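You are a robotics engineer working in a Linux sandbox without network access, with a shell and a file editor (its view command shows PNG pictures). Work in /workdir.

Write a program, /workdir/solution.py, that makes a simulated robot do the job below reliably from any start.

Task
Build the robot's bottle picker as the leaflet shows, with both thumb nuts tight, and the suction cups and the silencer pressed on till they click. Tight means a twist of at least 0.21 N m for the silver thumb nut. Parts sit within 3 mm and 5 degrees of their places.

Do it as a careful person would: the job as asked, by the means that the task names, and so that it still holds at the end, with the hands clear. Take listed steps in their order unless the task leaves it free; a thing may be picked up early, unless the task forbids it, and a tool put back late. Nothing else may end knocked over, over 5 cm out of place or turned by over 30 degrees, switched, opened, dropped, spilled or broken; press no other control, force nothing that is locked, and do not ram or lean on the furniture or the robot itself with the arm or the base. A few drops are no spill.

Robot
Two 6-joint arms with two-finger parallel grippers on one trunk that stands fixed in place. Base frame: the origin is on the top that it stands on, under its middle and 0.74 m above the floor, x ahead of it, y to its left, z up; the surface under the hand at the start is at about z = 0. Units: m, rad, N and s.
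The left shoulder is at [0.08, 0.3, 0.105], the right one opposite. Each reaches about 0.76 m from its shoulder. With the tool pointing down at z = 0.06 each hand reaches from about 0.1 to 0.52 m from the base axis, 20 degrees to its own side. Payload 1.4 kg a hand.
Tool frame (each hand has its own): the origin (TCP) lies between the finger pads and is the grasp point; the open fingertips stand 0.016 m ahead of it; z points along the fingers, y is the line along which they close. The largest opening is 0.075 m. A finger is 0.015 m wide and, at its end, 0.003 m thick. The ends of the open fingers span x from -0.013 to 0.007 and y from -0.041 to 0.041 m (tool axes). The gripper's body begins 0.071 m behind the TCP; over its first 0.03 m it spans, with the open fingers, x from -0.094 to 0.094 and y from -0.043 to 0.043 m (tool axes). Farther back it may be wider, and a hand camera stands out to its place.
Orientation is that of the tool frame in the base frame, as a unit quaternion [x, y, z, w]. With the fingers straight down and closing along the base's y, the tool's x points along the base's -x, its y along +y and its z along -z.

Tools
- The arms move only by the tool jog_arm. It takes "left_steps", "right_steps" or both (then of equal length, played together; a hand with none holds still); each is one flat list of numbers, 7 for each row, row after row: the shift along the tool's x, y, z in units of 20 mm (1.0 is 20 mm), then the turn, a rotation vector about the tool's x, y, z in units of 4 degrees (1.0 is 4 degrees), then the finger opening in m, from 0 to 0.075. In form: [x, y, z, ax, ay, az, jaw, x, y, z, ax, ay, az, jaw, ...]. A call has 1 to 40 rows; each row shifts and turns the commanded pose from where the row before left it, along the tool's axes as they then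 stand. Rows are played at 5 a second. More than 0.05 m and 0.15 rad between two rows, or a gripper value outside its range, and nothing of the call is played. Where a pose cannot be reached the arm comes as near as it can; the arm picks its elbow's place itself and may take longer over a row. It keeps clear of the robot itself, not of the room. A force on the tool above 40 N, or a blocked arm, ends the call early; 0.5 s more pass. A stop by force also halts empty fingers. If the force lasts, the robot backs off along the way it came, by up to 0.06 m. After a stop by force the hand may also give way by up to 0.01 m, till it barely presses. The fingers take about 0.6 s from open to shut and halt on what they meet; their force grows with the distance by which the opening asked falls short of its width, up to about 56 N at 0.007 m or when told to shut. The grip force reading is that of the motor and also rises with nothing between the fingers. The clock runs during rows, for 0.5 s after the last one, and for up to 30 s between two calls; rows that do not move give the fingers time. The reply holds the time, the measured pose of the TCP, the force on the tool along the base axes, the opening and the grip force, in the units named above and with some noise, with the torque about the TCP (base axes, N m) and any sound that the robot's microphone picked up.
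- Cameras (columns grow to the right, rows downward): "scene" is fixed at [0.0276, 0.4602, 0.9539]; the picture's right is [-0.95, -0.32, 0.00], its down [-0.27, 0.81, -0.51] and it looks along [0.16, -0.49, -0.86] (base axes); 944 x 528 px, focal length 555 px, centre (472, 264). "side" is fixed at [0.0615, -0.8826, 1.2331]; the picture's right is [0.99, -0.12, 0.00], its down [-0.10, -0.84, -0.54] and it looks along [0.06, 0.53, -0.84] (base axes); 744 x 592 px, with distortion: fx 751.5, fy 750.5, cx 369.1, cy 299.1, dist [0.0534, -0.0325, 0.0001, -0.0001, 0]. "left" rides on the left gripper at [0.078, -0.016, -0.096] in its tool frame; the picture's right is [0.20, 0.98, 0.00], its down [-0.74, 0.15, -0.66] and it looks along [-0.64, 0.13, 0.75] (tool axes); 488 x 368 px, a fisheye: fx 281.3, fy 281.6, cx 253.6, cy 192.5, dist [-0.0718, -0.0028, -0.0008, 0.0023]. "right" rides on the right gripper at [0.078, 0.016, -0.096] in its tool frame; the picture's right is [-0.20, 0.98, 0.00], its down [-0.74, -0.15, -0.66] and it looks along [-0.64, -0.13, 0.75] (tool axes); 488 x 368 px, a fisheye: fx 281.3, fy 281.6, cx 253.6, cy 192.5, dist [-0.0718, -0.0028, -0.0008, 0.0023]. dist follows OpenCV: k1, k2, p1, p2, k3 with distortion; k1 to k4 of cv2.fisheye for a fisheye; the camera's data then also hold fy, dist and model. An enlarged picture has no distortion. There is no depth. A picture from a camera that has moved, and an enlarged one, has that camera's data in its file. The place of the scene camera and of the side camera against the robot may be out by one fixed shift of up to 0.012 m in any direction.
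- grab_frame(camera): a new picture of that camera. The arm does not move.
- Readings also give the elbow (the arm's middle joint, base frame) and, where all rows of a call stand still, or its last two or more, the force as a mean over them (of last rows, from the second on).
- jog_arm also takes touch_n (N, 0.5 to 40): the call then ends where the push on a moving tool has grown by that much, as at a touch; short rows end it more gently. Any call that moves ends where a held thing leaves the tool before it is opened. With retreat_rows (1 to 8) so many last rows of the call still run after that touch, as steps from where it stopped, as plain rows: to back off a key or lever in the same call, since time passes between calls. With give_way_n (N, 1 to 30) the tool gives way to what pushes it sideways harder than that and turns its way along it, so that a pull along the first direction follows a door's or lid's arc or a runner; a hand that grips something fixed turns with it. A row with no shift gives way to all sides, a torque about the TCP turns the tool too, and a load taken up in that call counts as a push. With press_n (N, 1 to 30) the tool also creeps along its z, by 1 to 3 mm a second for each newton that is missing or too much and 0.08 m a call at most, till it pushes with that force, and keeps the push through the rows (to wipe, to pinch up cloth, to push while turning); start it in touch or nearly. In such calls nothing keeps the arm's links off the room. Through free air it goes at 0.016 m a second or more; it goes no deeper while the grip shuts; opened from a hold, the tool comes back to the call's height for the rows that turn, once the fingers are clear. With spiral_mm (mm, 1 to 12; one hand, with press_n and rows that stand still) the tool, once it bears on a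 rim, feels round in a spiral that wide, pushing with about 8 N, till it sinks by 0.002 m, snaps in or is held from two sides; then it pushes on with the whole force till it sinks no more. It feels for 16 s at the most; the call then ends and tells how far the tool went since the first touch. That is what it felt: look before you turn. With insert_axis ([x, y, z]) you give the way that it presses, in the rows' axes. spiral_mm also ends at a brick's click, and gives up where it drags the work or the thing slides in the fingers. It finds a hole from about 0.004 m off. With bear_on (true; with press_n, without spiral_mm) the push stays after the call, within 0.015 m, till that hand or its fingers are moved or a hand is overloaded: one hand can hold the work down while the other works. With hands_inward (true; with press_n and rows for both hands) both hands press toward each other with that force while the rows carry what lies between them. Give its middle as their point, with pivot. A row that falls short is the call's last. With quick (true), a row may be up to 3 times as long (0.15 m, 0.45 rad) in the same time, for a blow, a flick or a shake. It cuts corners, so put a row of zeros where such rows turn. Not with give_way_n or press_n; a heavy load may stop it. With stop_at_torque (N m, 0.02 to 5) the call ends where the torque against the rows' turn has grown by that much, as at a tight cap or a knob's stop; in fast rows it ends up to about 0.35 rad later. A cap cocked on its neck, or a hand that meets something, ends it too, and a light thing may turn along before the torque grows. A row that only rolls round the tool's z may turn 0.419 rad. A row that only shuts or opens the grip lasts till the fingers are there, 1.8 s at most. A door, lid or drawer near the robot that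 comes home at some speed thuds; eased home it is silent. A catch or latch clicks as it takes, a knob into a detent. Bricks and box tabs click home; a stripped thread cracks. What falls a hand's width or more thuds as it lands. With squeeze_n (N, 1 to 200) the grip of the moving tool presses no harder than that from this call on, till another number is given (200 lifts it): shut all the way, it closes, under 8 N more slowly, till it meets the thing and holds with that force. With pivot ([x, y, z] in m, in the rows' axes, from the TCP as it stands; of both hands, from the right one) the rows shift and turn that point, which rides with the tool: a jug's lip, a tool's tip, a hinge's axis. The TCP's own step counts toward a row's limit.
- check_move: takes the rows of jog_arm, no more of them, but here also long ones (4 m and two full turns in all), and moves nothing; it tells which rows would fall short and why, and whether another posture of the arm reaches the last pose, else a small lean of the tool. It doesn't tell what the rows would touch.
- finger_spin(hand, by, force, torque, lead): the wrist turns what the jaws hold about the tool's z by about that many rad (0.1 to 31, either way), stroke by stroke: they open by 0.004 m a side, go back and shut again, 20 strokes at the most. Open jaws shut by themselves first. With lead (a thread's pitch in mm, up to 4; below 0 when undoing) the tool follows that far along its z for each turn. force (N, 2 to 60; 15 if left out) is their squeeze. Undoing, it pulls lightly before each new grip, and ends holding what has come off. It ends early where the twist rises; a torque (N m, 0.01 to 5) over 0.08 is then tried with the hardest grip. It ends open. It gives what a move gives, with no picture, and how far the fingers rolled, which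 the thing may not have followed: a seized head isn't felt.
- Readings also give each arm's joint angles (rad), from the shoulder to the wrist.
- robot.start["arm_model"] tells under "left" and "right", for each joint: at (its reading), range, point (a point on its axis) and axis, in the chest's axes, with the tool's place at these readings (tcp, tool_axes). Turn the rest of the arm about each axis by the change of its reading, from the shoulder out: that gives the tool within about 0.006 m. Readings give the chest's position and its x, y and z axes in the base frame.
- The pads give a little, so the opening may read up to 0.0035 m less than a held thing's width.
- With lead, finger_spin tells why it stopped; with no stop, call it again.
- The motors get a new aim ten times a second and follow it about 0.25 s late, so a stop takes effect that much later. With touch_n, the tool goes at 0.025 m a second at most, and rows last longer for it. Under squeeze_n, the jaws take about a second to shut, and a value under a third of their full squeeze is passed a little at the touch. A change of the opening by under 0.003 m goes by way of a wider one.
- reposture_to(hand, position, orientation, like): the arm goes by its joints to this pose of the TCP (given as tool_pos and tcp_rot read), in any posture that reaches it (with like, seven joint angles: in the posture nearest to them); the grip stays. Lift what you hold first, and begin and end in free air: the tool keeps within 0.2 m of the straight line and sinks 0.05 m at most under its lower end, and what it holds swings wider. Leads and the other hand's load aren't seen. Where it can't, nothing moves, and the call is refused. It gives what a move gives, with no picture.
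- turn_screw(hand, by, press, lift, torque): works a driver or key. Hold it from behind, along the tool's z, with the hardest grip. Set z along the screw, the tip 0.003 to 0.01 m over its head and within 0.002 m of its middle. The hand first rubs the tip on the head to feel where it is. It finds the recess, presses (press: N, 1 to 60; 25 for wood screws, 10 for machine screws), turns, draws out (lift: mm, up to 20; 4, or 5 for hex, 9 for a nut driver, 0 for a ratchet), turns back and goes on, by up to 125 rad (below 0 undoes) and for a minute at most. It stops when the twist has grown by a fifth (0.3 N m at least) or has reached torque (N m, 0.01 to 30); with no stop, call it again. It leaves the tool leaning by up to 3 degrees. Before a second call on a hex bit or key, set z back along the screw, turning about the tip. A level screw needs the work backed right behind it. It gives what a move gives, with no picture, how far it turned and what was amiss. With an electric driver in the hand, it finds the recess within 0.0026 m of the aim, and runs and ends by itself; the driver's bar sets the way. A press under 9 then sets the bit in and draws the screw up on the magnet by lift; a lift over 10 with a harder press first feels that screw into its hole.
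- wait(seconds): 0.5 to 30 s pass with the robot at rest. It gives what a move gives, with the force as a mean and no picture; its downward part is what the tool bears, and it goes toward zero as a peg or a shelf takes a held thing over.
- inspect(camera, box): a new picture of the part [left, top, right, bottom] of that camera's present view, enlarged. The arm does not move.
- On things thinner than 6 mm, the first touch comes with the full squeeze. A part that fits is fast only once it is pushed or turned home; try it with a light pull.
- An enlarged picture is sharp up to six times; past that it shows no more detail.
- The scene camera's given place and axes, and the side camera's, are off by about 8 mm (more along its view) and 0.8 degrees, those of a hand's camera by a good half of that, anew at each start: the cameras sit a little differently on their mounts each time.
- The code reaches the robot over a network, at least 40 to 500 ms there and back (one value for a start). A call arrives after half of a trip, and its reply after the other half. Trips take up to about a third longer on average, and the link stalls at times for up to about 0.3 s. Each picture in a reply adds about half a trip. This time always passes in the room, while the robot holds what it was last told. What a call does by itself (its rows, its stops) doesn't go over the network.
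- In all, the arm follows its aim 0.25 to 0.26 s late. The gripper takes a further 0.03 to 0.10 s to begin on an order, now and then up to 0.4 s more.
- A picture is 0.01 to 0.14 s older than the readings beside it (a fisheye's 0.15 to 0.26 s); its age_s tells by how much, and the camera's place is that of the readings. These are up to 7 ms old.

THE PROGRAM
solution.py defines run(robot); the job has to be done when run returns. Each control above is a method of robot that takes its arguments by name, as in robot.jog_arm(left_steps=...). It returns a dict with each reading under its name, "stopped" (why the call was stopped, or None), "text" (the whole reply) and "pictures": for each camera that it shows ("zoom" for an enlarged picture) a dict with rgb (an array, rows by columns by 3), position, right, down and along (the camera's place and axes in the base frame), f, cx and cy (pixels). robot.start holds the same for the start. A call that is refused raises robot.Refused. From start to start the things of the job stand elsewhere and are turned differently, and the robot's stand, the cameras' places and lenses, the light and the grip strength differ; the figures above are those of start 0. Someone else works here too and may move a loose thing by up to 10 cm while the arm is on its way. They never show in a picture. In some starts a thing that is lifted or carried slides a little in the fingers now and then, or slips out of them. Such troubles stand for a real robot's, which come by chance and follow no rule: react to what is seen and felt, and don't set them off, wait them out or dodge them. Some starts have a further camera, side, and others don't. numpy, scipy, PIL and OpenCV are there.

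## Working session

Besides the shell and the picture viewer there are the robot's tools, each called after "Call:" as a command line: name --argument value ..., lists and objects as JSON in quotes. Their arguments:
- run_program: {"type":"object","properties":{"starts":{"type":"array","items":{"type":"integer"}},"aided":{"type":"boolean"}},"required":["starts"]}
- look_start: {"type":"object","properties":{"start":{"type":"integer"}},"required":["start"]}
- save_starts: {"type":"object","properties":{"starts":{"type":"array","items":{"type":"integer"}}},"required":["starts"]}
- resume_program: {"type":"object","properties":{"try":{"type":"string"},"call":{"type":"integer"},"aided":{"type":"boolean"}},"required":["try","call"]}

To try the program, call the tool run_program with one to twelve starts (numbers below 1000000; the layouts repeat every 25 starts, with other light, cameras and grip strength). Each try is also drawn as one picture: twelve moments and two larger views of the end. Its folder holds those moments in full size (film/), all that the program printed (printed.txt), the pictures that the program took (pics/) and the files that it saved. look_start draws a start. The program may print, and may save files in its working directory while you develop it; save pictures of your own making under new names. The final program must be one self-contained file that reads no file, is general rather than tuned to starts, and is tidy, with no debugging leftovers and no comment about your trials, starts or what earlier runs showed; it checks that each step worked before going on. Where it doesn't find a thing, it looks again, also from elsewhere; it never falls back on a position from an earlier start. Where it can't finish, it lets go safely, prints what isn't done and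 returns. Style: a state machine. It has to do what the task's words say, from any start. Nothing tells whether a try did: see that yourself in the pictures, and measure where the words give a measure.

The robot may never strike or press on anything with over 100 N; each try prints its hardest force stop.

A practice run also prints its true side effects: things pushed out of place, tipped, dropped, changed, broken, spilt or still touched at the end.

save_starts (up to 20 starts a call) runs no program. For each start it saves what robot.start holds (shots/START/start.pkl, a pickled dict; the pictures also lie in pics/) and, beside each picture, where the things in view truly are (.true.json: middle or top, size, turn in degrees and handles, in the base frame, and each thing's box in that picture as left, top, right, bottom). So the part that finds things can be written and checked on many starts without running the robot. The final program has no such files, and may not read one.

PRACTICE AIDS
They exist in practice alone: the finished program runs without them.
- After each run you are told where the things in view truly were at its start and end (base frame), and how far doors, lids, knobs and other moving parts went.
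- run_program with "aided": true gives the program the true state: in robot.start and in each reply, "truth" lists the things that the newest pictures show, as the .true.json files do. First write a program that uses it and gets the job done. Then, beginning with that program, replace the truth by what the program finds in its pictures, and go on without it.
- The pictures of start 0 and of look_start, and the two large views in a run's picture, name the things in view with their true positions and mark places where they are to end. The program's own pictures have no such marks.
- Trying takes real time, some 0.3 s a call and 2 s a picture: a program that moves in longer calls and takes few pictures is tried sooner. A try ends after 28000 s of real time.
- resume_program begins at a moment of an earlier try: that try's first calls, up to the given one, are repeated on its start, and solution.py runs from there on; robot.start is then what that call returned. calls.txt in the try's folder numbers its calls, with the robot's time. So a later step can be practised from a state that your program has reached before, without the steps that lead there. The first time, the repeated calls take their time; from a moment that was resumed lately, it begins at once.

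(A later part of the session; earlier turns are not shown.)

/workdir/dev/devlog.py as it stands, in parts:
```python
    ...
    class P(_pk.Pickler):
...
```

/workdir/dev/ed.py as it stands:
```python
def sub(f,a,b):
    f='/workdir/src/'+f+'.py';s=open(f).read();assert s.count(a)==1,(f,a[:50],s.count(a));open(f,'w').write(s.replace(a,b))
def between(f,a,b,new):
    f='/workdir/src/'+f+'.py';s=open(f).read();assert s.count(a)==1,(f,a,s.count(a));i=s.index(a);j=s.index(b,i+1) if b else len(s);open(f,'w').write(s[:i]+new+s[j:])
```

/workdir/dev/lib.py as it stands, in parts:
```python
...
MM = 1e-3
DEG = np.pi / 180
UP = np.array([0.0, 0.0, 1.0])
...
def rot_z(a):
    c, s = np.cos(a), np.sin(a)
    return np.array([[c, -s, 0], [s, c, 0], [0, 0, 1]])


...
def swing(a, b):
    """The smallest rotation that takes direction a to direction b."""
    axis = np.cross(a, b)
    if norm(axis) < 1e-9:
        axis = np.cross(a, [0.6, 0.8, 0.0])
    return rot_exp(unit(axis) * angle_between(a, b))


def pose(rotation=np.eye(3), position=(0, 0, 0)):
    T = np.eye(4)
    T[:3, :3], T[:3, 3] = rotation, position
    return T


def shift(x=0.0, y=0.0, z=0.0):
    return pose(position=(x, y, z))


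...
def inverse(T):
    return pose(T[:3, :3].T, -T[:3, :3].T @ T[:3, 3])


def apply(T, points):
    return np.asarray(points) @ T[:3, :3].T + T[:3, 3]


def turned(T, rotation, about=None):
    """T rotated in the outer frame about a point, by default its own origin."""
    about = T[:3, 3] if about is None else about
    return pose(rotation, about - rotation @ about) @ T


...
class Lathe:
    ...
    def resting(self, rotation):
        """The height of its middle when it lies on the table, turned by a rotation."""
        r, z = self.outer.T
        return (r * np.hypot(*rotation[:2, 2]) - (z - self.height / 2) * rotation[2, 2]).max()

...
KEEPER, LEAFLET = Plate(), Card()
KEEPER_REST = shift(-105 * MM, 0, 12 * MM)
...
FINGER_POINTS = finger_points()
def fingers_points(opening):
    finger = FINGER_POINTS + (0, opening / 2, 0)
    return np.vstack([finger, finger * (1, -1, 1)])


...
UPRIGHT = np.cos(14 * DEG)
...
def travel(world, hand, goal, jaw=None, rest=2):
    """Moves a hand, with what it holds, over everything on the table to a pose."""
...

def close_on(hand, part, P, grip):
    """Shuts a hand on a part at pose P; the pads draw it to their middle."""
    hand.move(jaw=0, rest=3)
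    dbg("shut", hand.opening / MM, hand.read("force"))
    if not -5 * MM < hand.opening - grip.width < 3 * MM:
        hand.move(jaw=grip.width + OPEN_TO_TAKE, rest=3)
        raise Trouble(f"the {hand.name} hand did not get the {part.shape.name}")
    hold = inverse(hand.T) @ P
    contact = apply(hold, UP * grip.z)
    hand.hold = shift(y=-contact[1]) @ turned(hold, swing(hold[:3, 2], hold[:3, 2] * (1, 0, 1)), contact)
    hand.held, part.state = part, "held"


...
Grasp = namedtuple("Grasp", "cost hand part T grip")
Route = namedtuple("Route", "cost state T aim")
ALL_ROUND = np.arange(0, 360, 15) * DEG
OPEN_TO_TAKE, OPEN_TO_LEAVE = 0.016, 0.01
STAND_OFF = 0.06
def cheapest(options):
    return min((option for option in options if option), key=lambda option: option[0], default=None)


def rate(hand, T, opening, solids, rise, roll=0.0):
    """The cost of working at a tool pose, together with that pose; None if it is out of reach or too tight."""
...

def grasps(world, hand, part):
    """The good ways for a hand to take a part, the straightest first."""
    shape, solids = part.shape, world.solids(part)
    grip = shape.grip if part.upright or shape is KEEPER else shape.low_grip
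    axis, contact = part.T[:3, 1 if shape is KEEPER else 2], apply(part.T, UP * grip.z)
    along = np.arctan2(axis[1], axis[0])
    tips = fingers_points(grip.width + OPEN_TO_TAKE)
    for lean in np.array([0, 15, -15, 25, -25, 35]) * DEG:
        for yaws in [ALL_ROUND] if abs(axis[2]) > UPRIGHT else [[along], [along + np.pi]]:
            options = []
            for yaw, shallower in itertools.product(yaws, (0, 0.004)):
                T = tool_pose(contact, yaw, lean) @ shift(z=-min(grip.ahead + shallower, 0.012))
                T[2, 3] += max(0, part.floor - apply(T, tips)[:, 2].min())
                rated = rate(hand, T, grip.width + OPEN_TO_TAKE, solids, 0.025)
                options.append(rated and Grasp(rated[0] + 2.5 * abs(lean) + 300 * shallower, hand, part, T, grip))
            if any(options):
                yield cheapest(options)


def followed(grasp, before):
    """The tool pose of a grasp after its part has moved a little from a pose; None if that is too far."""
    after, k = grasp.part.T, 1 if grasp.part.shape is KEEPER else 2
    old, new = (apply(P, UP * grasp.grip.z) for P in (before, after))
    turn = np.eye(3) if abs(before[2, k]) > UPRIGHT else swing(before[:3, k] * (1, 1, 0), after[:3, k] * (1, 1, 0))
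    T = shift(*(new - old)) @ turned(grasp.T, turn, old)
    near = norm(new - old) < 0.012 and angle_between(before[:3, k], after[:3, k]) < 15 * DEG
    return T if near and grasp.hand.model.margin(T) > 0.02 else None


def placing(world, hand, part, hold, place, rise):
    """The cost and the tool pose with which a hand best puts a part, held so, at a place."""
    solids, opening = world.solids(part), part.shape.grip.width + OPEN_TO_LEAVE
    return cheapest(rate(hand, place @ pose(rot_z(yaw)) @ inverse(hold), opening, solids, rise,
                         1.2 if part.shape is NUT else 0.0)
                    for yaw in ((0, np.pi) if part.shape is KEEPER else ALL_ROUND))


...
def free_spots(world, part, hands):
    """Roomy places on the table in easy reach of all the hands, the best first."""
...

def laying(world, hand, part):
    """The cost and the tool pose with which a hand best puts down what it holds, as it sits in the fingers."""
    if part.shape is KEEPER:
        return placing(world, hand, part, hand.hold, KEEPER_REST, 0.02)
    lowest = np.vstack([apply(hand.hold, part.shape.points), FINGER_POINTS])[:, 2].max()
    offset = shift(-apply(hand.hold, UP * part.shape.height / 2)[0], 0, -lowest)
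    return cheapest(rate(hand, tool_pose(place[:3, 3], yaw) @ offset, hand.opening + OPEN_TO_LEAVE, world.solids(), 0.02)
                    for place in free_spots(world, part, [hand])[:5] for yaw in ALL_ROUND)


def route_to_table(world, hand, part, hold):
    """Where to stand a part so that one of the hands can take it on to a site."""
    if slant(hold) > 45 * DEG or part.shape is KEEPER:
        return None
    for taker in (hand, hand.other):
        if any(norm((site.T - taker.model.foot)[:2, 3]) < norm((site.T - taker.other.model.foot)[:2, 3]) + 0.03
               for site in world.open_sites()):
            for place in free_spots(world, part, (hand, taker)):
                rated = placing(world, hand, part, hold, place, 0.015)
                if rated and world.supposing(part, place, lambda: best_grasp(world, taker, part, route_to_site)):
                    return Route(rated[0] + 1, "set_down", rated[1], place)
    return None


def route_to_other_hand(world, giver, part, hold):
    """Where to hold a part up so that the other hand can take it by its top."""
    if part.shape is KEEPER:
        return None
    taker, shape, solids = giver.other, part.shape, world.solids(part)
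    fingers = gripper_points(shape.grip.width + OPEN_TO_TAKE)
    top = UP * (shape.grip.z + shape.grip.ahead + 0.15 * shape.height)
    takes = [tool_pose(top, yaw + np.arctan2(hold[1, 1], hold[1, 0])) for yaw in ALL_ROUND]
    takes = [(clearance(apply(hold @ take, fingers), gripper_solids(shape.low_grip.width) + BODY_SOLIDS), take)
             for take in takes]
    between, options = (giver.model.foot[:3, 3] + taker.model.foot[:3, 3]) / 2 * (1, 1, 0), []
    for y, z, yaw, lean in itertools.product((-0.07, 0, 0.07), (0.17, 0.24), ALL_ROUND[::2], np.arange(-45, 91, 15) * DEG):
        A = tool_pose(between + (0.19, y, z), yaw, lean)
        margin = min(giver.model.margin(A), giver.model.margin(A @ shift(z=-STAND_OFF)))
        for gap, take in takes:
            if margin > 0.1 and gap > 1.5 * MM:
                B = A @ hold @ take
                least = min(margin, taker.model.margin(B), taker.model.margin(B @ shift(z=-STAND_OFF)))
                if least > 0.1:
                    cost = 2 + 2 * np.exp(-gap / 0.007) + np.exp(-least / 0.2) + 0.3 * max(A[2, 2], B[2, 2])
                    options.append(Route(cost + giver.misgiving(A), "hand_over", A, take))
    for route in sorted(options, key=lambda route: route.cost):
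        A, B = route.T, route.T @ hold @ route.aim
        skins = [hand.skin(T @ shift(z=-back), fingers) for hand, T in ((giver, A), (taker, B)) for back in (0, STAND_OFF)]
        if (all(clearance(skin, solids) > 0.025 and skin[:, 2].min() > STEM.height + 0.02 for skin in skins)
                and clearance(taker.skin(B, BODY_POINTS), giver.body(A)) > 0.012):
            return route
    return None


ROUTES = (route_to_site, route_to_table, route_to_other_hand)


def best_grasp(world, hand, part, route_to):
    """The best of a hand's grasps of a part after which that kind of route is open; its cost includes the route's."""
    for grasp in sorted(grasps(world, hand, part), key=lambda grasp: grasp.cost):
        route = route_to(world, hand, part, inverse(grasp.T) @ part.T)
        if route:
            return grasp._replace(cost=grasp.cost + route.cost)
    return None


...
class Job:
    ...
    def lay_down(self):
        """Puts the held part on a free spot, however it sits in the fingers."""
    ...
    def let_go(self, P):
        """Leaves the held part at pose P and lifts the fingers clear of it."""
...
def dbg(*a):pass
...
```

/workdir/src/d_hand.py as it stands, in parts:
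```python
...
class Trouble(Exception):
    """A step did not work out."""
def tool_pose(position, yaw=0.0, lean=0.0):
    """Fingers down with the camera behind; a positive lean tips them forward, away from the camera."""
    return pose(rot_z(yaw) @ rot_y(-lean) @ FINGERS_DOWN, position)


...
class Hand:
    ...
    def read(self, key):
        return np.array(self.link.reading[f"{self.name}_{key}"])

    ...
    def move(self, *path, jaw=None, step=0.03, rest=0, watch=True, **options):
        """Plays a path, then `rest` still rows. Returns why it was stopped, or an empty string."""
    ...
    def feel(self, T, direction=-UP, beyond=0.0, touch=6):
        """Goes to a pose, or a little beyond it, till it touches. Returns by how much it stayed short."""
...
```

```bash
cd /workdir && cat src/g_job.py
```

```text
# --------------------------------------------------------------------------------- pressing and screwing

CLICK_FORCE = 22
LEAST_TWIST, GOOD_TWIST = 0.24, 0.36
THREAD_LEAD = 1.25 * MM / (2 * np.pi)
OPEN_TO_TURN = NUT.grip.width + 0.012


def press_on(hand):
    """Presses the held part down, a little harder at a time, till it has clicked. Tells whether it is fast."""
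    start, idle = hand.goal, hand.read("force")[2]
    for _ in range(14):
        hand.move(shift(z=-0.002) @ hand.goal, rest=2)
        push = hand.read("force")[2] - idle
        dbg("press", hand.T[2, 3] / MM, push)
        if push > (7 if hand.link.clicked else CLICK_FORCE):
            break
    hand.move(shift(z=(hand.T - start)[2, 3]) @ start, rest=1)
    return hand.link.clicked or hand.feel(shift(z=0.012) @ hand.T, UP, touch=8) > 6 * MM


class Wrench:
    """A hand that holds a nut on its stud and turns it."""

    def __init__(self, hand, site, solids):
        self.hand, self.site, self.solids = hand, site, solids
        self.axis = (hand.T @ hand.hold)[:3, 3]

    def room(self, way):
        """The angle by which it can turn that way."""
        angle, T = 0.0, shift(z=0.002) @ self.hand.goal
        while abs(angle) < 3.6 and rate(self.hand, turned(T, rot_z(angle + 0.1 * way), self.axis), OPEN_TO_TURN,
                                        self.solids, 0):
            angle += 0.1 * way
        return angle - 0.1 * way

    def turn(self, angle, sink=0.0, **options):
        start, count = self.hand.goal, int(abs(angle) / 0.13) + 1
        return self.hand.move(*[shift(z=-sink * t) @ turned(start, rot_z(angle * t), self.axis)
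                                for t in np.arange(1, count + 1) / count], **options)

    def stroke(self):
        """Runs the nut down as far as the wrist goes. Tells whether it still runs free."""
        angle = self.room(-1)
        return not self.turn(angle, -angle * THREAD_LEAD, stop_at_torque=0.25)

    def tighten(self, torque):
        """Turns on in small steps. Tells whether the twist has stayed above the torque."""
        hand, twists = self.hand, []
        while len(twists) < 24 and self.room(-1) < 0 and sum(twists[-3:]) < 3 * torque:
            self.turn(-0.025, rest=2)
            twists.append(hand.read("ft_torque")[2])
        dbg("tighten", torque, twists)
        self.turn(rot_log(hand.T @ inverse(hand.goal))[2], rest=1)
        return sum(twists[-3:]) >= 3 * torque

    def regrip(self):
        """Opens, turns back and shuts again. Tells whether the nut is between the fingers."""
        hand, self.axis = self.hand, self.site.T[:3, 3]
        hand.move(jaw=OPEN_TO_TURN, rest=2)
        self.turn(self.room(1))
        position = self.axis + (NUT.grip.z + NUT.grip.ahead + 0.7 * MM) * UP
        hand.settle(pose(swing(hand.T[:3, 2], -UP) @ hand.T[:3, :3], position), 1.5 * MM, 1)
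        hand.move(jaw=0, rest=2)
        return abs(hand.opening - NUT.grip.width) < 5 * MM


# ----------------------------------------------------------------------------------- the state machine

MOST_TROUBLES = 30


class Job:
    """Each state is a method that returns the name of the next state, or raises Trouble."""

    def __init__(self, robot):
        self.link, self.world = Link(robot), World()
        self.hands, self.hand, self.overview = [], None, None
        self.plan = self.part = self.site = None
        self.lost_at, self.searches, self.troubles = [], 0, 0

    def run(self, state="find_fixture"):
        while state:
            dbg("STATE", state, self.hand and self.hand.name, self.link.reading["t"])
            snapshot(self, state)
            try:
                state = getattr(self, state)()
            except Trouble as trouble:
                print(f"{state}: {trouble}")
                dbg("TROUBLE", trouble)
                self.troubles += 1
                state = "recover" if self.troubles < MOST_TROUBLES else "finish"

    # Getting to know the cell

    def find_fixture(self):
        world, pictures = self.world, self.link.robot.start["pictures"]
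        cameras = [camera for camera in ("scene", "side") if camera in pictures]
        for attempt, camera in enumerate(cameras * 3):
            view = View(pictures[camera]) if attempt < len(cameras) else self.link.picture(camera)
            fit = find_cell(view, world.landmarks)
            if fit.count > 200 and fit.support > 0.45:
                leaflet, fit = find_large(view, LEAFLET, LEAFLET_REST, 0.25)
                if fit.count > 70:
                    break
        else:
            print("The manifold bar or its leaflet is not to be seen.")
            return "finish"
        world.leaflet.put(leaflet)
        base = levelled(view.T @ inverse(view.given))
        self.overview = camera, view.T
        self.hands = left, right = [Hand(self.link, name, base) for name in ("left", "right")]
        left.other, right.other = right, left
        world.add_robot(left.model.foot, right.model.foot)
        return "calibrate"

    def calibrate(self):
        for hand in self.hands:
            if len(hand.model.sightings) < 5:
                calibrate(self.world, self.use(hand))
        self.world.add_robot(*(hand.model.foot for hand in self.hands))
        dbg("feet", [untwist(hand.model.foot) / MM for hand in self.hands])
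        return "search"

    def search(self):
        """Looks over the table, first where a part was last known, till all parts are found."""
        world, dismissed = self.world, [] if self.searches else list(self.lost_at)
        if self.searches == 2:
            world.parts = [part for part in world.parts if part not in world.loose(SMALL_PARTS)]
        places = TABLE.top(0.02, 0.03) + 0.008 * UP
        interest = np.exp(-norm((places - (self.lost_at or [0])[-1])[:, :2]) / 0.15) + 0.02
        posts = [post for hand in self.hands for post in lookouts(world, hand, places, 7 * self.searches)]
        for _ in range(min(24, len(posts))):
            if world.missing():
                k = np.argmax([interest[seen].sum() * (2 if hand is self.hand else 1) for hand, _, seen in posts])
                hand, T, seen = posts.pop(k)
                travel(world, self.use(hand), T, jaw=0.012)
                observe(world, hand, 0.5 if self.searches else 0.8, dismissed)
                interest[seen] *= 0.1
        dbg("parts", [(p.shape.name[-4:], (p.middle / MM).astype(int).tolist()) for p in world.loose(SMALL_PARTS)])
        self.searches = self.searches + 1 if world.missing() else 0
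        return "choose"

    # Deciding

    def choose(self):
        world, sites, self.plan = self.world, self.world.open_sites(), None
        for hand in self.hands:
            if hand.held:
                self.use(hand)
                self.plan = next(filter(None, (route(world, hand, hand.held, hand.hold) for route in ROUTES)), None)
                return self.plan.state if self.plan else "lay_down"
        if not sites or self.troubles >= MOST_TROUBLES:
            return "finish"
        parts = world.loose([sites[0].shape])
        if world.missing() and not (parts and self.searches):
            return "search" if self.searches < 3 else "finish"
        self.plan = next_grasp(world, self.hands, parts, self.hand)
        if not self.plan:
            self.forget(*parts)
            raise Trouble(f"no hand can take the {sites[0].shape.name} as it lies")
        dbg("grasp", self.plan.hand.name, self.plan.cost, self.plan.part.middle / MM, self.plan.hand.model.angles(self.plan.T))
        return "fetch"

    # Handling parts

    def fetch(self):
        """Looks at the chosen part from close above, and takes it if it still is as the plan has it."""
        world, (_, hand, part, T, grip) = self.world, self.plan
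        travel(world, self.use(hand), shift(z=part.top + 0.03 - T[2, 3]) @ T, jaw=grip.width + 0.03)
        shape, before = part.shape, part.T
        if not look_at(world, hand, part):
            self.plan = None
            self.forget(part)
            raise Trouble(f"the {shape.name} is not where it was")
        T = followed(self.plan, before)
        part.tries += 1
        if T is None or part.shape is not shape:
            self.troubles += part.tries > 4
            return "choose"
        hand.move(ease(hand, shift(z=part.top + 0.024 - T[2, 3]) @ T, 0.0), jaw=grip.width + OPEN_TO_TAKE, rest=2)
        hand.resync(1)
        if hand.feel(T) > 4 * MM:
            raise Trouble(f"the fingers met something on their way down to the {shape.name}")
        hand.settle(T, 1.2 * MM, 1)
        close_on(hand, part, part.T, grip)
        self.site = next((site for site in world.open_sites() if site.holds(part.T, site.entry - 2 * MM)), None)
        return "choose" if not self.site else "screw" if shape is NUT else "seat"

    def set_down(self):
        """Stands the held part on the table, to be taken anew."""
        T = self.carry(self.plan.T, self.plan.aim, 0.018)
        if T is not None:
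            if self.hand.feel(T, beyond=0.008, touch=4) > 5 * MM:
                raise Trouble("something is in the way on the table")
            self.let_go(levelled(self.hand.T @ self.hand.hold))
        return "choose"

    def lay_down(self):
        """Puts the held part on a free spot, however it sits in the fingers."""
        hand, part = self.hand, self.hand.held
        rated = laying(self.world, hand, part)
        if not rated:
            raise Trouble(f"there is no room to put the {part.shape.name} down")
        travel(self.world, hand, shift(z=0.03) @ rated[1])
        hand.feel(rated[1], beyond=0.008, touch=4)
        self.troubles += 1
        self.let_go(hand.T @ hand.hold)
        return "choose"

    def hand_over(self):
        """One hand holds the part up, the other takes it by its top."""
        world, giver, taker, part = self.world, self.hand, self.hand.other, self.hand.held
        shape, before = part.shape, giver.hold
        travel(world, giver, self.plan.T)
        measure_hold(giver, giver.look(apply(giver.T @ giver.hold, UP * shape.height / 2), 0.11))
        if norm(apply(before, shape.points) - apply(giver.hold, shape.points)).max() > 0.008:
            return "choose"
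        P = giver.T @ giver.hold
        T = P @ self.plan.aim
        travel(world, taker, T @ shift(z=-STAND_OFF), jaw=shape.grip.width + 0.03)
        try:
            for search, back in ((0.025, 0.036), (0.005, 0.032)):
                align_on(taker, shape, P, search)
                taker.settle(T @ shift(z=-back), MM, 2)
            taker.move(jaw=shape.grip.width + OPEN_TO_TAKE, rest=2)
            if taker.feel(T, T[:3, 2]) > 4 * MM:
                raise Trouble("the hands met too early")
            taker.settle(T, MM, 2)
            close_on(taker, part, P, shape.grip)
        except Trouble:
            taker.move(T @ shift(z=-STAND_OFF), step=0.012)
            raise
        giver.held = None
        giver.move(jaw=giver.opening + OPEN_TO_TAKE, rest=3)
        giver.move(giver.goal @ shift(z=-STAND_OFF), step=0.012)
        return "choose"

    # Building

    def align(self):
        """Brings the held part just over its site."""
        self.site = site = self.plan.aim
        T = self.carry(self.plan.T, site.T, site.entry + 0.013)
        if T is None:
            return "choose"
        self.hand.settle(shift(z=site.entry + 0.004) @ T, (0.9 if site.shape is KEEPER else 0.6) * MM)
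        return "seat"

    def seat(self):
        """Lowers the held part into its site, and presses it on where it has to click."""
        hand, site, self.link.clicked = self.hand, self.site, False
        T = shift(z=(site.T - hand.goal @ hand.hold)[2, 3]) @ hand.goal
        if site.shape is NUT:
            if hand.feel(shift(z=site.entry) @ T, beyond=0.006, touch=4) > 3.5 * MM:
                raise Trouble(f"the {site.name} did not find its stud")
            return "screw"
        short = hand.feel(T, beyond=0.003)
        if short > 5 * MM and not self.link.clicked:
            hand.move(rest=10, press_n=8, spiral_mm=4)
            short = hand.feel(shift(*(hand.T - T)[:2, 3]) @ T, beyond=0.003)
        clicks = site.shape in (CUP, SILENCER)
        if short > (7 if clicks else 3.5) * MM and not self.link.clicked:
            raise Trouble(f"the {site.name} does not go down")
        site.fast = clicks and press_on(hand)
        if clicks and not site.fast:
            raise Trouble(f"the {site.name} did not click")
        self.let_go(site.T)
        return "check"

    def screw(self):
        """Runs the nut down its stud stroke by stroke and draws it tight."""
        hand, site = self.hand, self.site
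        wrench, friction, twist_wanted = Wrench(hand, site, self.world.solids()), [0.05], GOOD_TWIST
        for _ in range(20):
            if wrench.stroke():
                friction.append(hand.read("ft_torque")[2])
                dbg("stroke", (hand.T - site.T)[:3, 3] / MM, hand.read("force"), hand.read("ft_torque"))
            elif wrench.tighten(twist_wanted + np.median(friction)):
                site.fast = True
                break
            else:
                twist_wanted = max(LEAST_TWIST, twist_wanted - 0.03)
            if not wrench.regrip():
                break
        self.let_go(site.T)
        return "check"

    def check(self):
        """Looks whether the part that was just left sits in its site."""
        world, hand, site, part = self.world, self.hand, self.site, self.part
        for turn in (0.0, 0.7, -1.4):
            T = ease(hand, turned(hand.goal, rot_z(turn)))
            if turn and T is not None:
                with contextlib.suppress(Trouble):
                    travel(world, hand, T)
            seen = look_at_site(world, hand, site, part)
            if seen is not None:
                part.put(seen)
                if site.holds(seen, 3 * MM):
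                    break
        if part.T is site.T and not site.fast:
            self.forget(part)
            raise Trouble(f"the {site.name} is not seen in its place")
        if not site.holds(part.T, 3 * MM) or not (site.fast or site.shape in (STEM, KEEPER)):
            site.fast = False
            raise Trouble(f"the {site.name} is not home")
        part.put(site.T)
        site.done, part.state = True, "fitted"
        return "choose"

    def recover(self):
        """Notes the pose at which a step went wrong, and finds out what the hands still hold."""
        world, plan, self.plan = self.world, self.plan, None
        if plan:
            self.hand.failed_poses.append(plan.T)
        for hand in self.hands:
            hand.halt()
        for hand in self.hands:
            if hand.held:
                hand.move(jaw=0, rest=3, watch=False)
            if hand.held and hand.opening < EMPTY:
                P, self.hand = hand.T @ hand.hold, hand
                self.site = next((site for site in world.open_sites() if norm((P - site.T)[:2, 3]) < 0.015), None)
                self.let_go(self.site.T if self.site else P)
                if self.site:
                    return "check"
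                self.forget(self.part)
        return "choose" if all(len(hand.model.sightings) >= 3 for hand in self.hands) else "calibrate"

    def finish(self):
        """Puts down whatever is still held, takes the hands clear and reports."""
        for self.hand in sorted(self.hands, key=lambda hand: hand is not self.hand):
            try:
                if self.hand.held:
                    self.lay_down()
                park(self.world, self.hand)
            except Trouble as trouble:
                print(f"finish: {trouble}")
        undone = [site.name for site in self.world.sites if not site.done]
        print("Not done: " + "; ".join(undone) if undone else "The bottle picker is built.")

    # Steps that several states share

    def use(self, hand):
        """Makes a hand the busy one, and takes the other out of its way."""
        self.hand = hand
        park(self.world, hand.other)
        return hand

    def forget(self, *parts):
        """Gives up what was believed about parts, so that they are looked for."""
        for part in parts:
            if part.shape is KEEPER:
                for hand in self.hands:
                    park(self.world, hand)
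                view = self.link.picture(self.overview[0])
                view.T = self.overview[1]
                part.put(max((find_large(view, KEEPER, shift(z=z) @ levelled(part.T), 0.15) for z in (0, 0.012, 0.05)),
                             key=lambda result: result[1].count)[0])
            else:
                self.world.parts.remove(part)
                self.lost_at.append(part.middle)
                self.searches = 0

    def carry(self, planned, place, height):
        """Brings the held part over a place and looks at both.

        Returns the tool pose that puts it there, or None if it has shifted so far that the plan is void.
        """
        world, hand, shape = self.world, self.hand, self.hand.held.shape
        travel(world, hand, shift(z=height) @ planned)
        middle = apply(hand.T @ hand.hold, UP * shape.height * 0.3)
        if not measure_hold(hand, sight(world, hand) if shape is KEEPER else sight(world, hand, middle, 0.12)):
            self.lay_down()
            raise Trouble(f"the {shape.name} was not seen in the fingers")
        P = hand.T @ hand.hold
        rotation = rot_z(0 if P[0, 0] > 0 else np.pi) if shape is KEEPER else levelled(P)[:3, :3]
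        T = pose(rotation, place[:3, 3]) @ inverse(hand.hold)
        change = untwist(inverse(planned) @ T)
        return T if norm(change[:3]) < 5 * DEG and norm(change[3:]) < 6 * MM else None

    def let_go(self, P):
        """Leaves the held part at pose P and lifts the fingers clear of it."""
        hand, self.part = self.hand, self.hand.held
        hand.held, self.part.state = None, "loose"
        self.part.put(P)
        hand.move(jaw=max(hand.opening + 2 * MM, self.part.shape.grip.width) + OPEN_TO_LEAVE, rest=3)
        rise = max(self.part.top + 0.028 - hand.T[2, 3], 0)
        path = [ease(hand, shift(z=z) @ hand.goal, 0.0) for z in np.linspace(0, rise, 5)[1:]]
        hand.move(*[T for T in path if T is not None], step=0.015, rest=2)


def run(robot):
    Job(robot).run()
```

```bash
cd /workdir && cat dev/mock.py dev/mock2.sh dev/build.py dev/devlog.py dev/ed.py
```

```text
"""kinematic mock: planner and state logic on saved or random layouts. mock.py [-v] start..."""
from off import *
import lib,collections,traceback
SH={'cup stem':STEM,'suction cup':CUP,'silver thumb nut':NUT,'exhaust silencer':SILENCER}
LEAF={0:(152,35,0),1:(172,10,-35),2:(160,-42,85),3:(172,-7,-38),4:(163,-31,-33),5:(105,-60,0),6:(178,-3,5),7:(171,-59,27),8:(178,-21,16),9:(156,-40,15),10:(164,21,-28),11:(153,28,115)}
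class Rob:
    class Refused(Exception):pass
    def __init__(s,start):s.start=start;s.r={k:v for k,v in start.items() if k!='pictures'};s.r['text']='';s.r['stopped']=None;s.n=0
    def reposture_to(s,**k):return s.r
    def jog_arm(s,**k):
        s.n+=1;r=s.r=dict(s.r)
        for h in('left','right'):
            if h+'_steps' in k:
                T=pose(Rotation.from_quat(r[h+'_tcp_rot']).as_matrix(),r[h+'_tool_pos']);rows=np.reshape(k[h+'_steps'],(-1,7))
                for x in rows:
                    assert norm(x[:3])*.02<=.05 and norm(x[3:6])*4*DEG<=.15;T=T@twist(np.r_[x[3:6]*4*DEG,x[:3]*.02])
                r[h+'_tcp_rot']=Rotation.from_matrix(T[:3,:3]).as_quat();r[h+'_tool_pos']=T[:3,3];r['t']+=len(rows)*.2+.8
                if x[6]>0: r[h+'_width']=x[6]
        return r
def layout(st):
    s=pickle.load(open(f'/workdir/shots/{st%12}/start.pkl','rb'));tr={}
    for f in glob.glob(f'/workdir/shots/{st%12}/pics/*.true.json'):
        j=json.load(open(f));j=j if isinstance(j,list) else j.get('things',j)
        for t in j: tr[(t['name'],tuple(t['centre']))]=t
    B=inverse(cell_truth(list(tr.values())));P=[];rng=np.random.default_rng(st)
    if st>=12: B=B@shift(*rng.uniform(-.025,.025,2),0)
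    w=World();x,y,a=LEAF[st%12];L=pose(rot_z(a*MM),(x*MM,y*MM,0));w.leaflet.put(L);w.add_robot(*[B@shift(.06,y,0) for y in(.3,-.3)])
    for t in tr.values():
        if t['name'] in SH:
            sh=SH[t['name']];c=apply(inverse(cell_truth(list(tr.values()))),t['centre']);tilt=t['tilt']*DEG*(t['tilt']>8)
            for k in range(200):
                if st>=12: tilt=rng.choice(sh.tilts)*(rng.random()<.15);c=c+np.r_[rng.normal(0,.012,2),0]
                R=rot_z(rng.uniform(0,7))@rot_y(tilt);T=pose(R,(*c[:2],sh.resting(R) if st>=12 or k>100 else c[2]))@shift(z=-sh.height/2)
                if clearance(apply(T,sh.points),w.solids())>(-.001 if st<12 else .003):break
            w.parts.append(Part(sh,T));P.append((sh,T))
    return s,B,L,P
def random_layout(st):
    s=pickle.load(open('/workdir/shots/0/start.pkl','rb'));rng=np.random.default_rng(st)
    B=inverse(shift(rng.choice([.335]*6+[.285]),rng.choice([-.25,-.25,-.2,-.15,-.15,-.15,-.05,-.05,-.05,.05,.15,.25]),0))
    w=World();L=pose(rot_z(rng.uniform(-.1,.1)),(rng.choice([rng.uniform(.1,.18),.17,.16]),rng.uniform(-.06,.06),0));w.leaflet.put(L);w.add_robot(*[B@shift(.06,y,0) for y in(.3,-.3)]);P=[]
    feet=[GUARDED_FOOT.at(B@shift(.06,y,.105)) for y in(.3,-.3)]
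    for sh,n in SMALL_PARTS.items():
        for k in range(n):
            tilt=(sh.tilts[0]*(sh is STEM and rng.random()<.12)) if st<2000 else rng.choice(sh.tilts)*(rng.random()<.3)
            while True:
                c=np.array([rng.uniform(-.3,.24),rng.uniform(*{STEM:(-.15,.48),CUP:(-.5,0)}.get(sh,(-.45,.45))),0])
                r=min(norm(c-apply(B,(.06,y,0))) for y in(.3,-.3));R=rot_z(rng.uniform(0,7))@rot_y(tilt);T=pose(R,(*c[:2],sh.resting(R)))@shift(z=-sh.height/2);pts=apply(T,sh.points)
                if .112<r<.55 and norm(c-B[:3,3])>.1 and c[0]-B[0,3]>0 and clearance(pts,w.solids())>.004 and clearance(pts,w.leaflet.solids+feet)>.02 and min(so.distance(pts*(1,1,0)+.02*UP).min() for so in w.solids())>.002 and all(norm((c-apply(T2,UP*s2.height/2))[:2])-sh.radius-s2.radius>.022 for s2,T2 in P):break
            w.parts.append(Part(sh,T));P.append((sh,T))
    return s,B,L,P
class MJ(Job):
    def find_fixture(s):
        s.world.leaflet.put(s.L);s.hands=l,r=[Hand(s.link,n,s.B) for n in('left','right')];l.other,r.other=r,l;s.world.add_robot(*[h.model.foot for h in s.hands])
        for h in s.hands:h.model.sightings=[0]*6
        for sh,T in s.P:s.world.parts.append(Part(sh,T))
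        return 'choose'
    def search(s):
        for p in s.gone:
            print('   STUCK',p.shape.name,(p.middle*1e3).round(),'tilt',round(np.arccos(np.clip(p.T[2,2],-1,1))/DEG),'yaw',round(np.arctan2(p.T[1,2],p.T[0,2])/DEG),'r',[round(float(norm((p.T-h.model.base)[:2,3])),2) for h in s.hands],'grasps',[len(list(grasps(s.world,h,p))) for h in s.hands],'gap',round(clearance(apply(p.T,p.shape.points),s.world.solids())*1e3))
            site=s.world.open_sites()[0];site.done=True;p.put(site.T);p.state='fitted';s.world.parts.append(p)
        return 'choose' 
    def forget(s,*p):s.gone=p;Job.forget(s,*p)
    def screw(s):s.site.fast=True;s.let_go(s.site.T);return 'check'
lib.sight=lambda *a:None;lib.measure_hold=lambda *a:True;lib.locate_part=lambda v,sh,T,*a:(T,None);lib.match=lambda *a:1
_co=lib.close_on
def co(hand,part,P,grip):hand.link.robot.r[hand.name+'_width']=grip.width-.0015;_co(hand,part,P,grip)
lib.close_on=co;lib.look_at=lambda *a:True;lib.press_on=lambda h:True;lib.look_at_site=lambda w,h,site,p:site.T.copy()
class V:T=np.eye(4)
Hand.look=lambda *a:V();lib.sight=Hand.look
if __name__=='__main__':
  for st in [int(a) for a in sys.argv[1:] if a!='-v']:
    s,B,L,P=(layout if st<100 else random_layout)(st);r=Rob(s);j=MJ(r);j.B,j.L,j.P=B,L,P;C=collections.Counter();t=time.time();leans=[]
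    def d(*a):
        if a[0]=='STATE':
            C[a[1]]+=1
            if a[1]=='align' and slant(j.hand.hold)>.1:leans.append(j.hand.held.shape.name[-3:]+str(round(slant(j.hand.hold)/DEG)))
        if '-v' in sys.argv and a[0] in('STATE','grasp'):print(*a)
    lib.dbg=d;lib.print=lambda t:('built' in t or 'as it lies' in t) or print(t[:150])
    try:j.run()
    except Exception:print(traceback.format_exc(-2)[-400:])
    print(st,'calls',r.n,'t %d cpu %d'%(r.r['t'],time.time()-t),{k:v for k,v in C.items() if k in('set_down','hand_over','recover','lay_down')},leans,flush=True)
#!/bin/bash
cd /workdir/dev; printf '%s\n' "$@" | OMP_NUM_THREADS=1 xargs -P2 -I{} sh -c 'python3 mock.py {} 2>&1 | uniq -c | tail -8 | cut -c5-230'
"""build.py [files...]: core + harness + experiment files;  build.py dev: whole program with harness;  build.py final"""
import sys,glob,re,ast
src=sorted(glob.glob('/workdir/src/*.py'));a=sys.argv[1:]
text='\n\n'.join(open(f).read() for f in src)
if a==['final']:
    lines=text.split('\n');drop=set()
    for n in ast.walk(ast.parse(text)):
        if isinstance(n,ast.Expr) and isinstance(n.value,ast.Call) and getattr(n.value.func,'id','') in('dbg','keep','snapshot'):drop|=set(range(n.lineno-1,n.end_lineno))
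    out='\n'.join(l for i,l in enumerate(lines) if i not in drop)
else:
    out=text+open('/workdir/dev/devlog.py').read()+''.join('\n'+open('/workdir/'+f).read() for f in a if f.endswith('.py'))+'\n_run=run\ndef run(robot): _run(Logged(robot))\n'
    for r in [x[7:].split(':') for x in a if x.startswith('resume=')]:
        out+='def _run(robot):\n    job=Job(robot);n,state=restore(job,%r,%s,%r);job.run(state)\n'%(r[0],r[1],(r[2:] or [None])[0])
open('/workdir/dev/lib.py','w').write(text+'\nnp.set_printoptions(precision=2,suppress=True,linewidth=200)\ndef dbg(*a):pass\ndef keep(*a,**k):pass\ndef snapshot(*a):pass\n')
if a!=['lib']:
    G={};code=compile(out,'solution.py','exec');exec(code,G)
    import dis,builtins
    def walk(c):
        for i in dis.get_instructions(c):
            if i.opname=='LOAD_GLOBAL' and i.argval not in G and not hasattr(builtins,i.argval): print('UNDEFINED',i.argval,'in',c.co_name)
        for k in c.co_consts:
            if hasattr(k,'co_code'): walk(k)
    walk(code);open('/workdir/solution.py','w').write(out)

# ---- development harness
import pickle as _pk, time as _tm
np.set_printoptions(precision=2, suppress=True, linewidth=200)
cv2.setNumThreads(1)
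_LOG = {}
def dbg(*a):
    if 'f' not in _LOG: _LOG['f'] = open('dbg.txt', 'w')
    print('[%d]' % _LOG.get('n', 0), *[round(float(x), 2) if isinstance(x, (float, np.floating)) else x for x in a], file=_LOG['f'], flush=True)
def keep(tag, **kw):
    if 'k' not in _LOG: _LOG['k'] = open('keep.pkl', 'wb')
    _pk.dump((_LOG.get('n', 0), tag, kw), _LOG['k']); _LOG['k'].flush()
def _named():
    return {k: v for k, v in globals().items() if k in ('STEM', 'NUT', 'CUP', 'SILENCER', 'KEEPER', 'LEAFLET', 'KEEPER_REST') or (isinstance(v, type) and k[0] != '_' and k not in ('Rotation', 'ConvexHull'))}
def snapshot(job, state):
    """the job's state at the start of each state, for resuming and offline study"""
    import io, zlib
    names = {id(v): k for k, v in _named().items()}; names[id(job.link)] = 'LINK'
    class P(_pk.Pickler):
        def persistent_id(s, o):
            return 'NONE' if isinstance(o, np.ndarray) and o.ndim == 3 and o.size > 1e5 else names.get(id(o))
    b = io.BytesIO(); P(b).dump(job.__dict__)
    if 's' not in _LOG: _LOG['s'] = open('snap.pkl', 'wb')
    _pk.dump((_LOG.get('n', 0), state, zlib.compress(b.getvalue())), _LOG['s']); _LOG['s'].flush()
def restore(job, folder, call, state=None):
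    import io, zlib
    f = open('/workdir/runs/%s/snap.pkl' % folder, 'rb'); names = dict(_named(), LINK=job.link, NONE=None)
    class U(_pk.Unpickler):
        def persistent_load(s, k): return names[k]
    while True:
        n, st, data = _pk.load(f)
        if n >= call and state in (None, st):
            job.__dict__.update(U(io.BytesIO(zlib.decompress(data))).load()); return n, st
_STD = ('t:', 'left_', 'right_', 'chest', 'left joints', 'right joints', 'taken')
class Logged:
    def __init__(s, robot):
        s.r = robot; s.start = robot.start; s.Refused = robot.Refused; s.f = open('log.pkl', 'wb'); _LOG['n'] = 0; s.put('start', {}, robot.start)
    def put(s, name, kw, r):
        d = {k: v for k, v in r.items() if k != 'pictures'}
        d['pictures'] = {c: {k: v for k, v in p.items() if k != 'rgb'} for c, p in r.get('pictures', {}).items()}
        if 'truth' in r: _LOG['truth'] = r['truth']
        _pk.dump((_LOG['n'], name, kw, d, None, _tm.time()), s.f); s.f.flush()
        odd = [l for l in r['text'].split('\n') if not l.startswith(_STD) and 'times; it has' not in l]
        if odd or r.get('stopped'): dbg('   >>', name, {k: v for k, v in kw.items() if 'steps' not in k}, odd)
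    def __getattr__(s, name):
        def f(**kw):
            _LOG['n'] += 1; r = getattr(s.r, name)(**kw); s.put(name, kw, r); return r
        return f
def sub(f,a,b):
    f='/workdir/src/'+f+'.py';s=open(f).read();assert s.count(a)==1,(f,a[:50],s.count(a));open(f,'w').write(s.replace(a,b))
def between(f,a,b,new):
    f='/workdir/src/'+f+'.py';s=open(f).read();assert s.count(a)==1,(f,a,s.count(a));i=s.index(a);j=s.index(b,i+1) if b else len(s);open(f,'w').write(s[:i]+new+s[j:])
```

```bash
cd /workdir && cat > /tmp/e1.py <<'EOF'
exec(open('/workdir/dev/ed.py').read())
between('f_plan','def grasps(world, hand, part):','def followed(', '''def grasps(world, hand, part):
    """The good ways for a hand to take a part: the best one for each grip, direction and lean."""
    shape, solids = part.shape, world.solids(part)
    axis = part.T[:3, 1 if shape is KEEPER else 2]
    grips, directions, variants = [shape.grip], np.arctan2(axis[1], axis[0]) + np.array([0, np.pi]), [(0, 0, 0)]
    if abs(axis[2]) > UPRIGHT:
        grips = [shape.grip if part.upright else shape.low_grip]
        directions, variants = [0], [(0, yaw, 0) for yaw in ALL_ROUND]
    elif shape is not KEEPER:
        grips = [shape.low_grip, shape.grip]
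        variants = [(4 * abs(skew) + 250 * abs(aside), skew, aside)
                    for skew in (0, 0.4, -0.4) for aside in (0, 0.005, -0.005)]
    for grip, direction, lean in itertools.product(grips, directions, LEANS):
        options, opening = [], grip.width + OPEN_TO_TAKE
        for (cost, yaw, aside), shallower in itertools.product(variants, (0, 0.004)):
            T = tool_pose(apply(part.T, UP * grip.z), direction + yaw, lean)
            T = T @ shift(0, aside, -min(grip.ahead + shallower, 0.012))
            T[2, 3] += max(0, part.floor - apply(T, fingers_points(opening))[:, 2].min())
            rated = rate(hand, T, opening, solids, 0.025)
            options.append(rated and Grasp(rated[0] + cost + 2.5 * abs(lean) + 300 * shallower, hand, part, T, grip))
        if any(options):
            yield cheapest(options)


''')
sub('f_plan','OPEN_TO_TAKE, OPEN_TO_LEAVE','LEANS = np.array([0, 15, -15, 25, -25, 35, -35]) * DEG\nOPEN_TO_TAKE, OPEN_TO_LEAVE')
between('f_plan','def laying(world, hand, part):','def route_to_table','')
sub('f_plan','''    if part.shape is KEEPER:
        return None
    taker, shape, solids = giver.other, part.shape, world.solids(part)
''','''    taker, shape, solids = giver.other, part.shape, world.solids(part)
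    if shape is KEEPER or apply(inverse(hold), UP * shape.low_grip.ahead)[2] > shape.low_grip.z + 0.008:
        return None
''')
sub('f_plan','''ROUTES = (route_to_site, route_to_table, route_to_other_hand)
''','''def route_to_free_spot(world, hand, part, hold):
    """Where to lay a part down, at the resting tilt nearest to how it sits in the fingers, with room round it."""
    shape = part.shape
    if shape is KEEPER:
        rated = placing(world, hand, part, hold, KEEPER_REST, 0.02)
    else:
        held_at = np.arctan2(hold[0, 2], -hold[2, 2])
        T = tool_pose((0, 0, 0), 0, min(np.copysign([0, *shape.tilts], held_at) - held_at, key=abs))
        x, y, z = apply(T @ hold, UP * shape.height / 2)
        T = shift(-x, -y, max(shape.resting(T @ hold) - z, -apply(T, FINGER_POINTS)[:, 2].min())) @ T
        opening, solids = shape.low_grip.width + OPEN_TO_LEAVE, world.solids(part)
        rated = cheapest(rate(hand, place @ pose(rot_z(yaw)) @ T, opening, solids, 0.03, np.pi / 2)
                         for place in free_spots(world, part, [hand])[:12:2] for yaw in ALL_ROUND)
    return rated and Route(rated[0] + 3, "lay_down", rated[1], None)


ROUTES = (route_to_site, route_to_table, route_to_other_hand, route_to_free_spot)
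''')
sub('f_plan','route_to(world, hand, part, inverse(grasp.T) @ part.T)','route_to(world, hand, part, drawn_in(inverse(grasp.T) @ part.T, grasp.grip))')
between('e_world','def close_on(hand, part, P, grip):',None,'''def drawn_in(hold, grip):
    """A part's pose in the tool frame after the pads have drawn it to their middle."""
    contact = apply(hold, UP * grip.z)
    return shift(y=-contact[1]) @ turned(hold, swing(hold[:3, 2], hold[:3, 2] * (1, 0, 1)), contact)


def close_on(hand, part, P, grip):
    """Shuts a hand on a part at pose P."""
    hand.move(jaw=0, rest=3)
    dbg("shut", hand.opening / MM, hand.read("force"))
    if not -5 * MM < hand.opening - grip.width < 3 * MM:
        hand.move(jaw=grip.width + OPEN_TO_TAKE, rest=3)
        raise Trouble(f"the {hand.name} hand did not get the {part.shape.name}")
    hand.held, hand.hold, part.state = part, drawn_in(inverse(hand.T) @ P, grip), "held"
''')
between('g_job','    def lay_down(self):','    def hand_over','''    def lay_down(self):
        """Puts the held part on a free spot, however it sits in the fingers."""
        hand, part = self.hand, self.hand.held
        self.plan = route_to_free_spot(self.world, hand, part, hand.hold)
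        if not self.plan:
            raise Trouble(f"there is no room to put the {part.shape.name} down")
        travel(self.world, hand, shift(z=0.03) @ self.plan.T)
        hand.feel(self.plan.T, beyond=0.008, touch=4)
        self.troubles += 1
        self.let_go(hand.T @ hand.hold)
        return "choose"

''')
EOF
python3 /tmp/e1.py && python3 dev/build.py dev && time dev/mock2.sh 9 118 123 125 2 3 10 2000 2001 2002 2003 2004
```

```text
  1 118 calls 159 t 414 cpu 20 {'lay_down': 1} ['tem15', 'tem33', 'cup25', 'cup35']
  1 9 calls 171 t 460 cpu 24 {'lay_down': 1, 'set_down': 1} ['tem33', 'cer15', 'cup15', 'cup15']
  1 125 calls 171 t 456 cpu 20 {'hand_over': 1, 'set_down': 1} ['tem15', 'cup15', 'cup25']
  1 123 calls 175 t 470 cpu 28 {'hand_over': 2} ['cer15', 'cup15', 'cup25']
  1 2 calls 158 t 420 cpu 21 {'hand_over': 1} ['cup15']
 12 align: the left hand did not get through: there is no free way
  1 3 calls 191 t 508 cpu 31 {'recover': 12, 'set_down': 2, 'hand_over': 1} ['tem39', 'tem39', 'tem39', 'tem39', 'tem39', 'tem39', 'tem39', 'tem39', 'tem39', 'tem39', 'tem39', 'tem39', 'cer35', 'cup15', 'cup15']
  1 10 calls 162 t 440 cpu 19 {'hand_over': 1} ['tem15', 'cer35', 'cup35']
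  1 2000 calls 180 t 491 cpu 23 {'hand_over': 2, 'set_down': 1} ['tem31']
  1 2001 calls 171 t 473 cpu 26 {'hand_over': 1, 'set_down': 1} ['tem15', 'tem33', 'tem33', 'tem33', 'cer15', 'cup15', 'cup37', 'cup37', 'cup15']
  1 2002 calls 240 t 672 cpu 39 {'hand_over': 5, 'set_down': 4} ['cup15', 'cup25', 'cup37', 'cup37']
 30 hand_over: the left hand did not get through: there is no free way
  1 Not done: suction cup at y = 75 mm; suction cup at y = 125 mm
  1 2003 calls 240 t 608 cpu 45 {'hand_over': 32, 'set_down': 2, 'recover': 29} ['tem33', 'tem31']
  1 2004 calls 190 t 516 cpu 24 {'hand_over': 3, 'set_down': 1} ['tem25', 'tem33', 'cup15', 'cup35']
real	2m50.347s
user	5m28.309s
sys	0m0.846s
```

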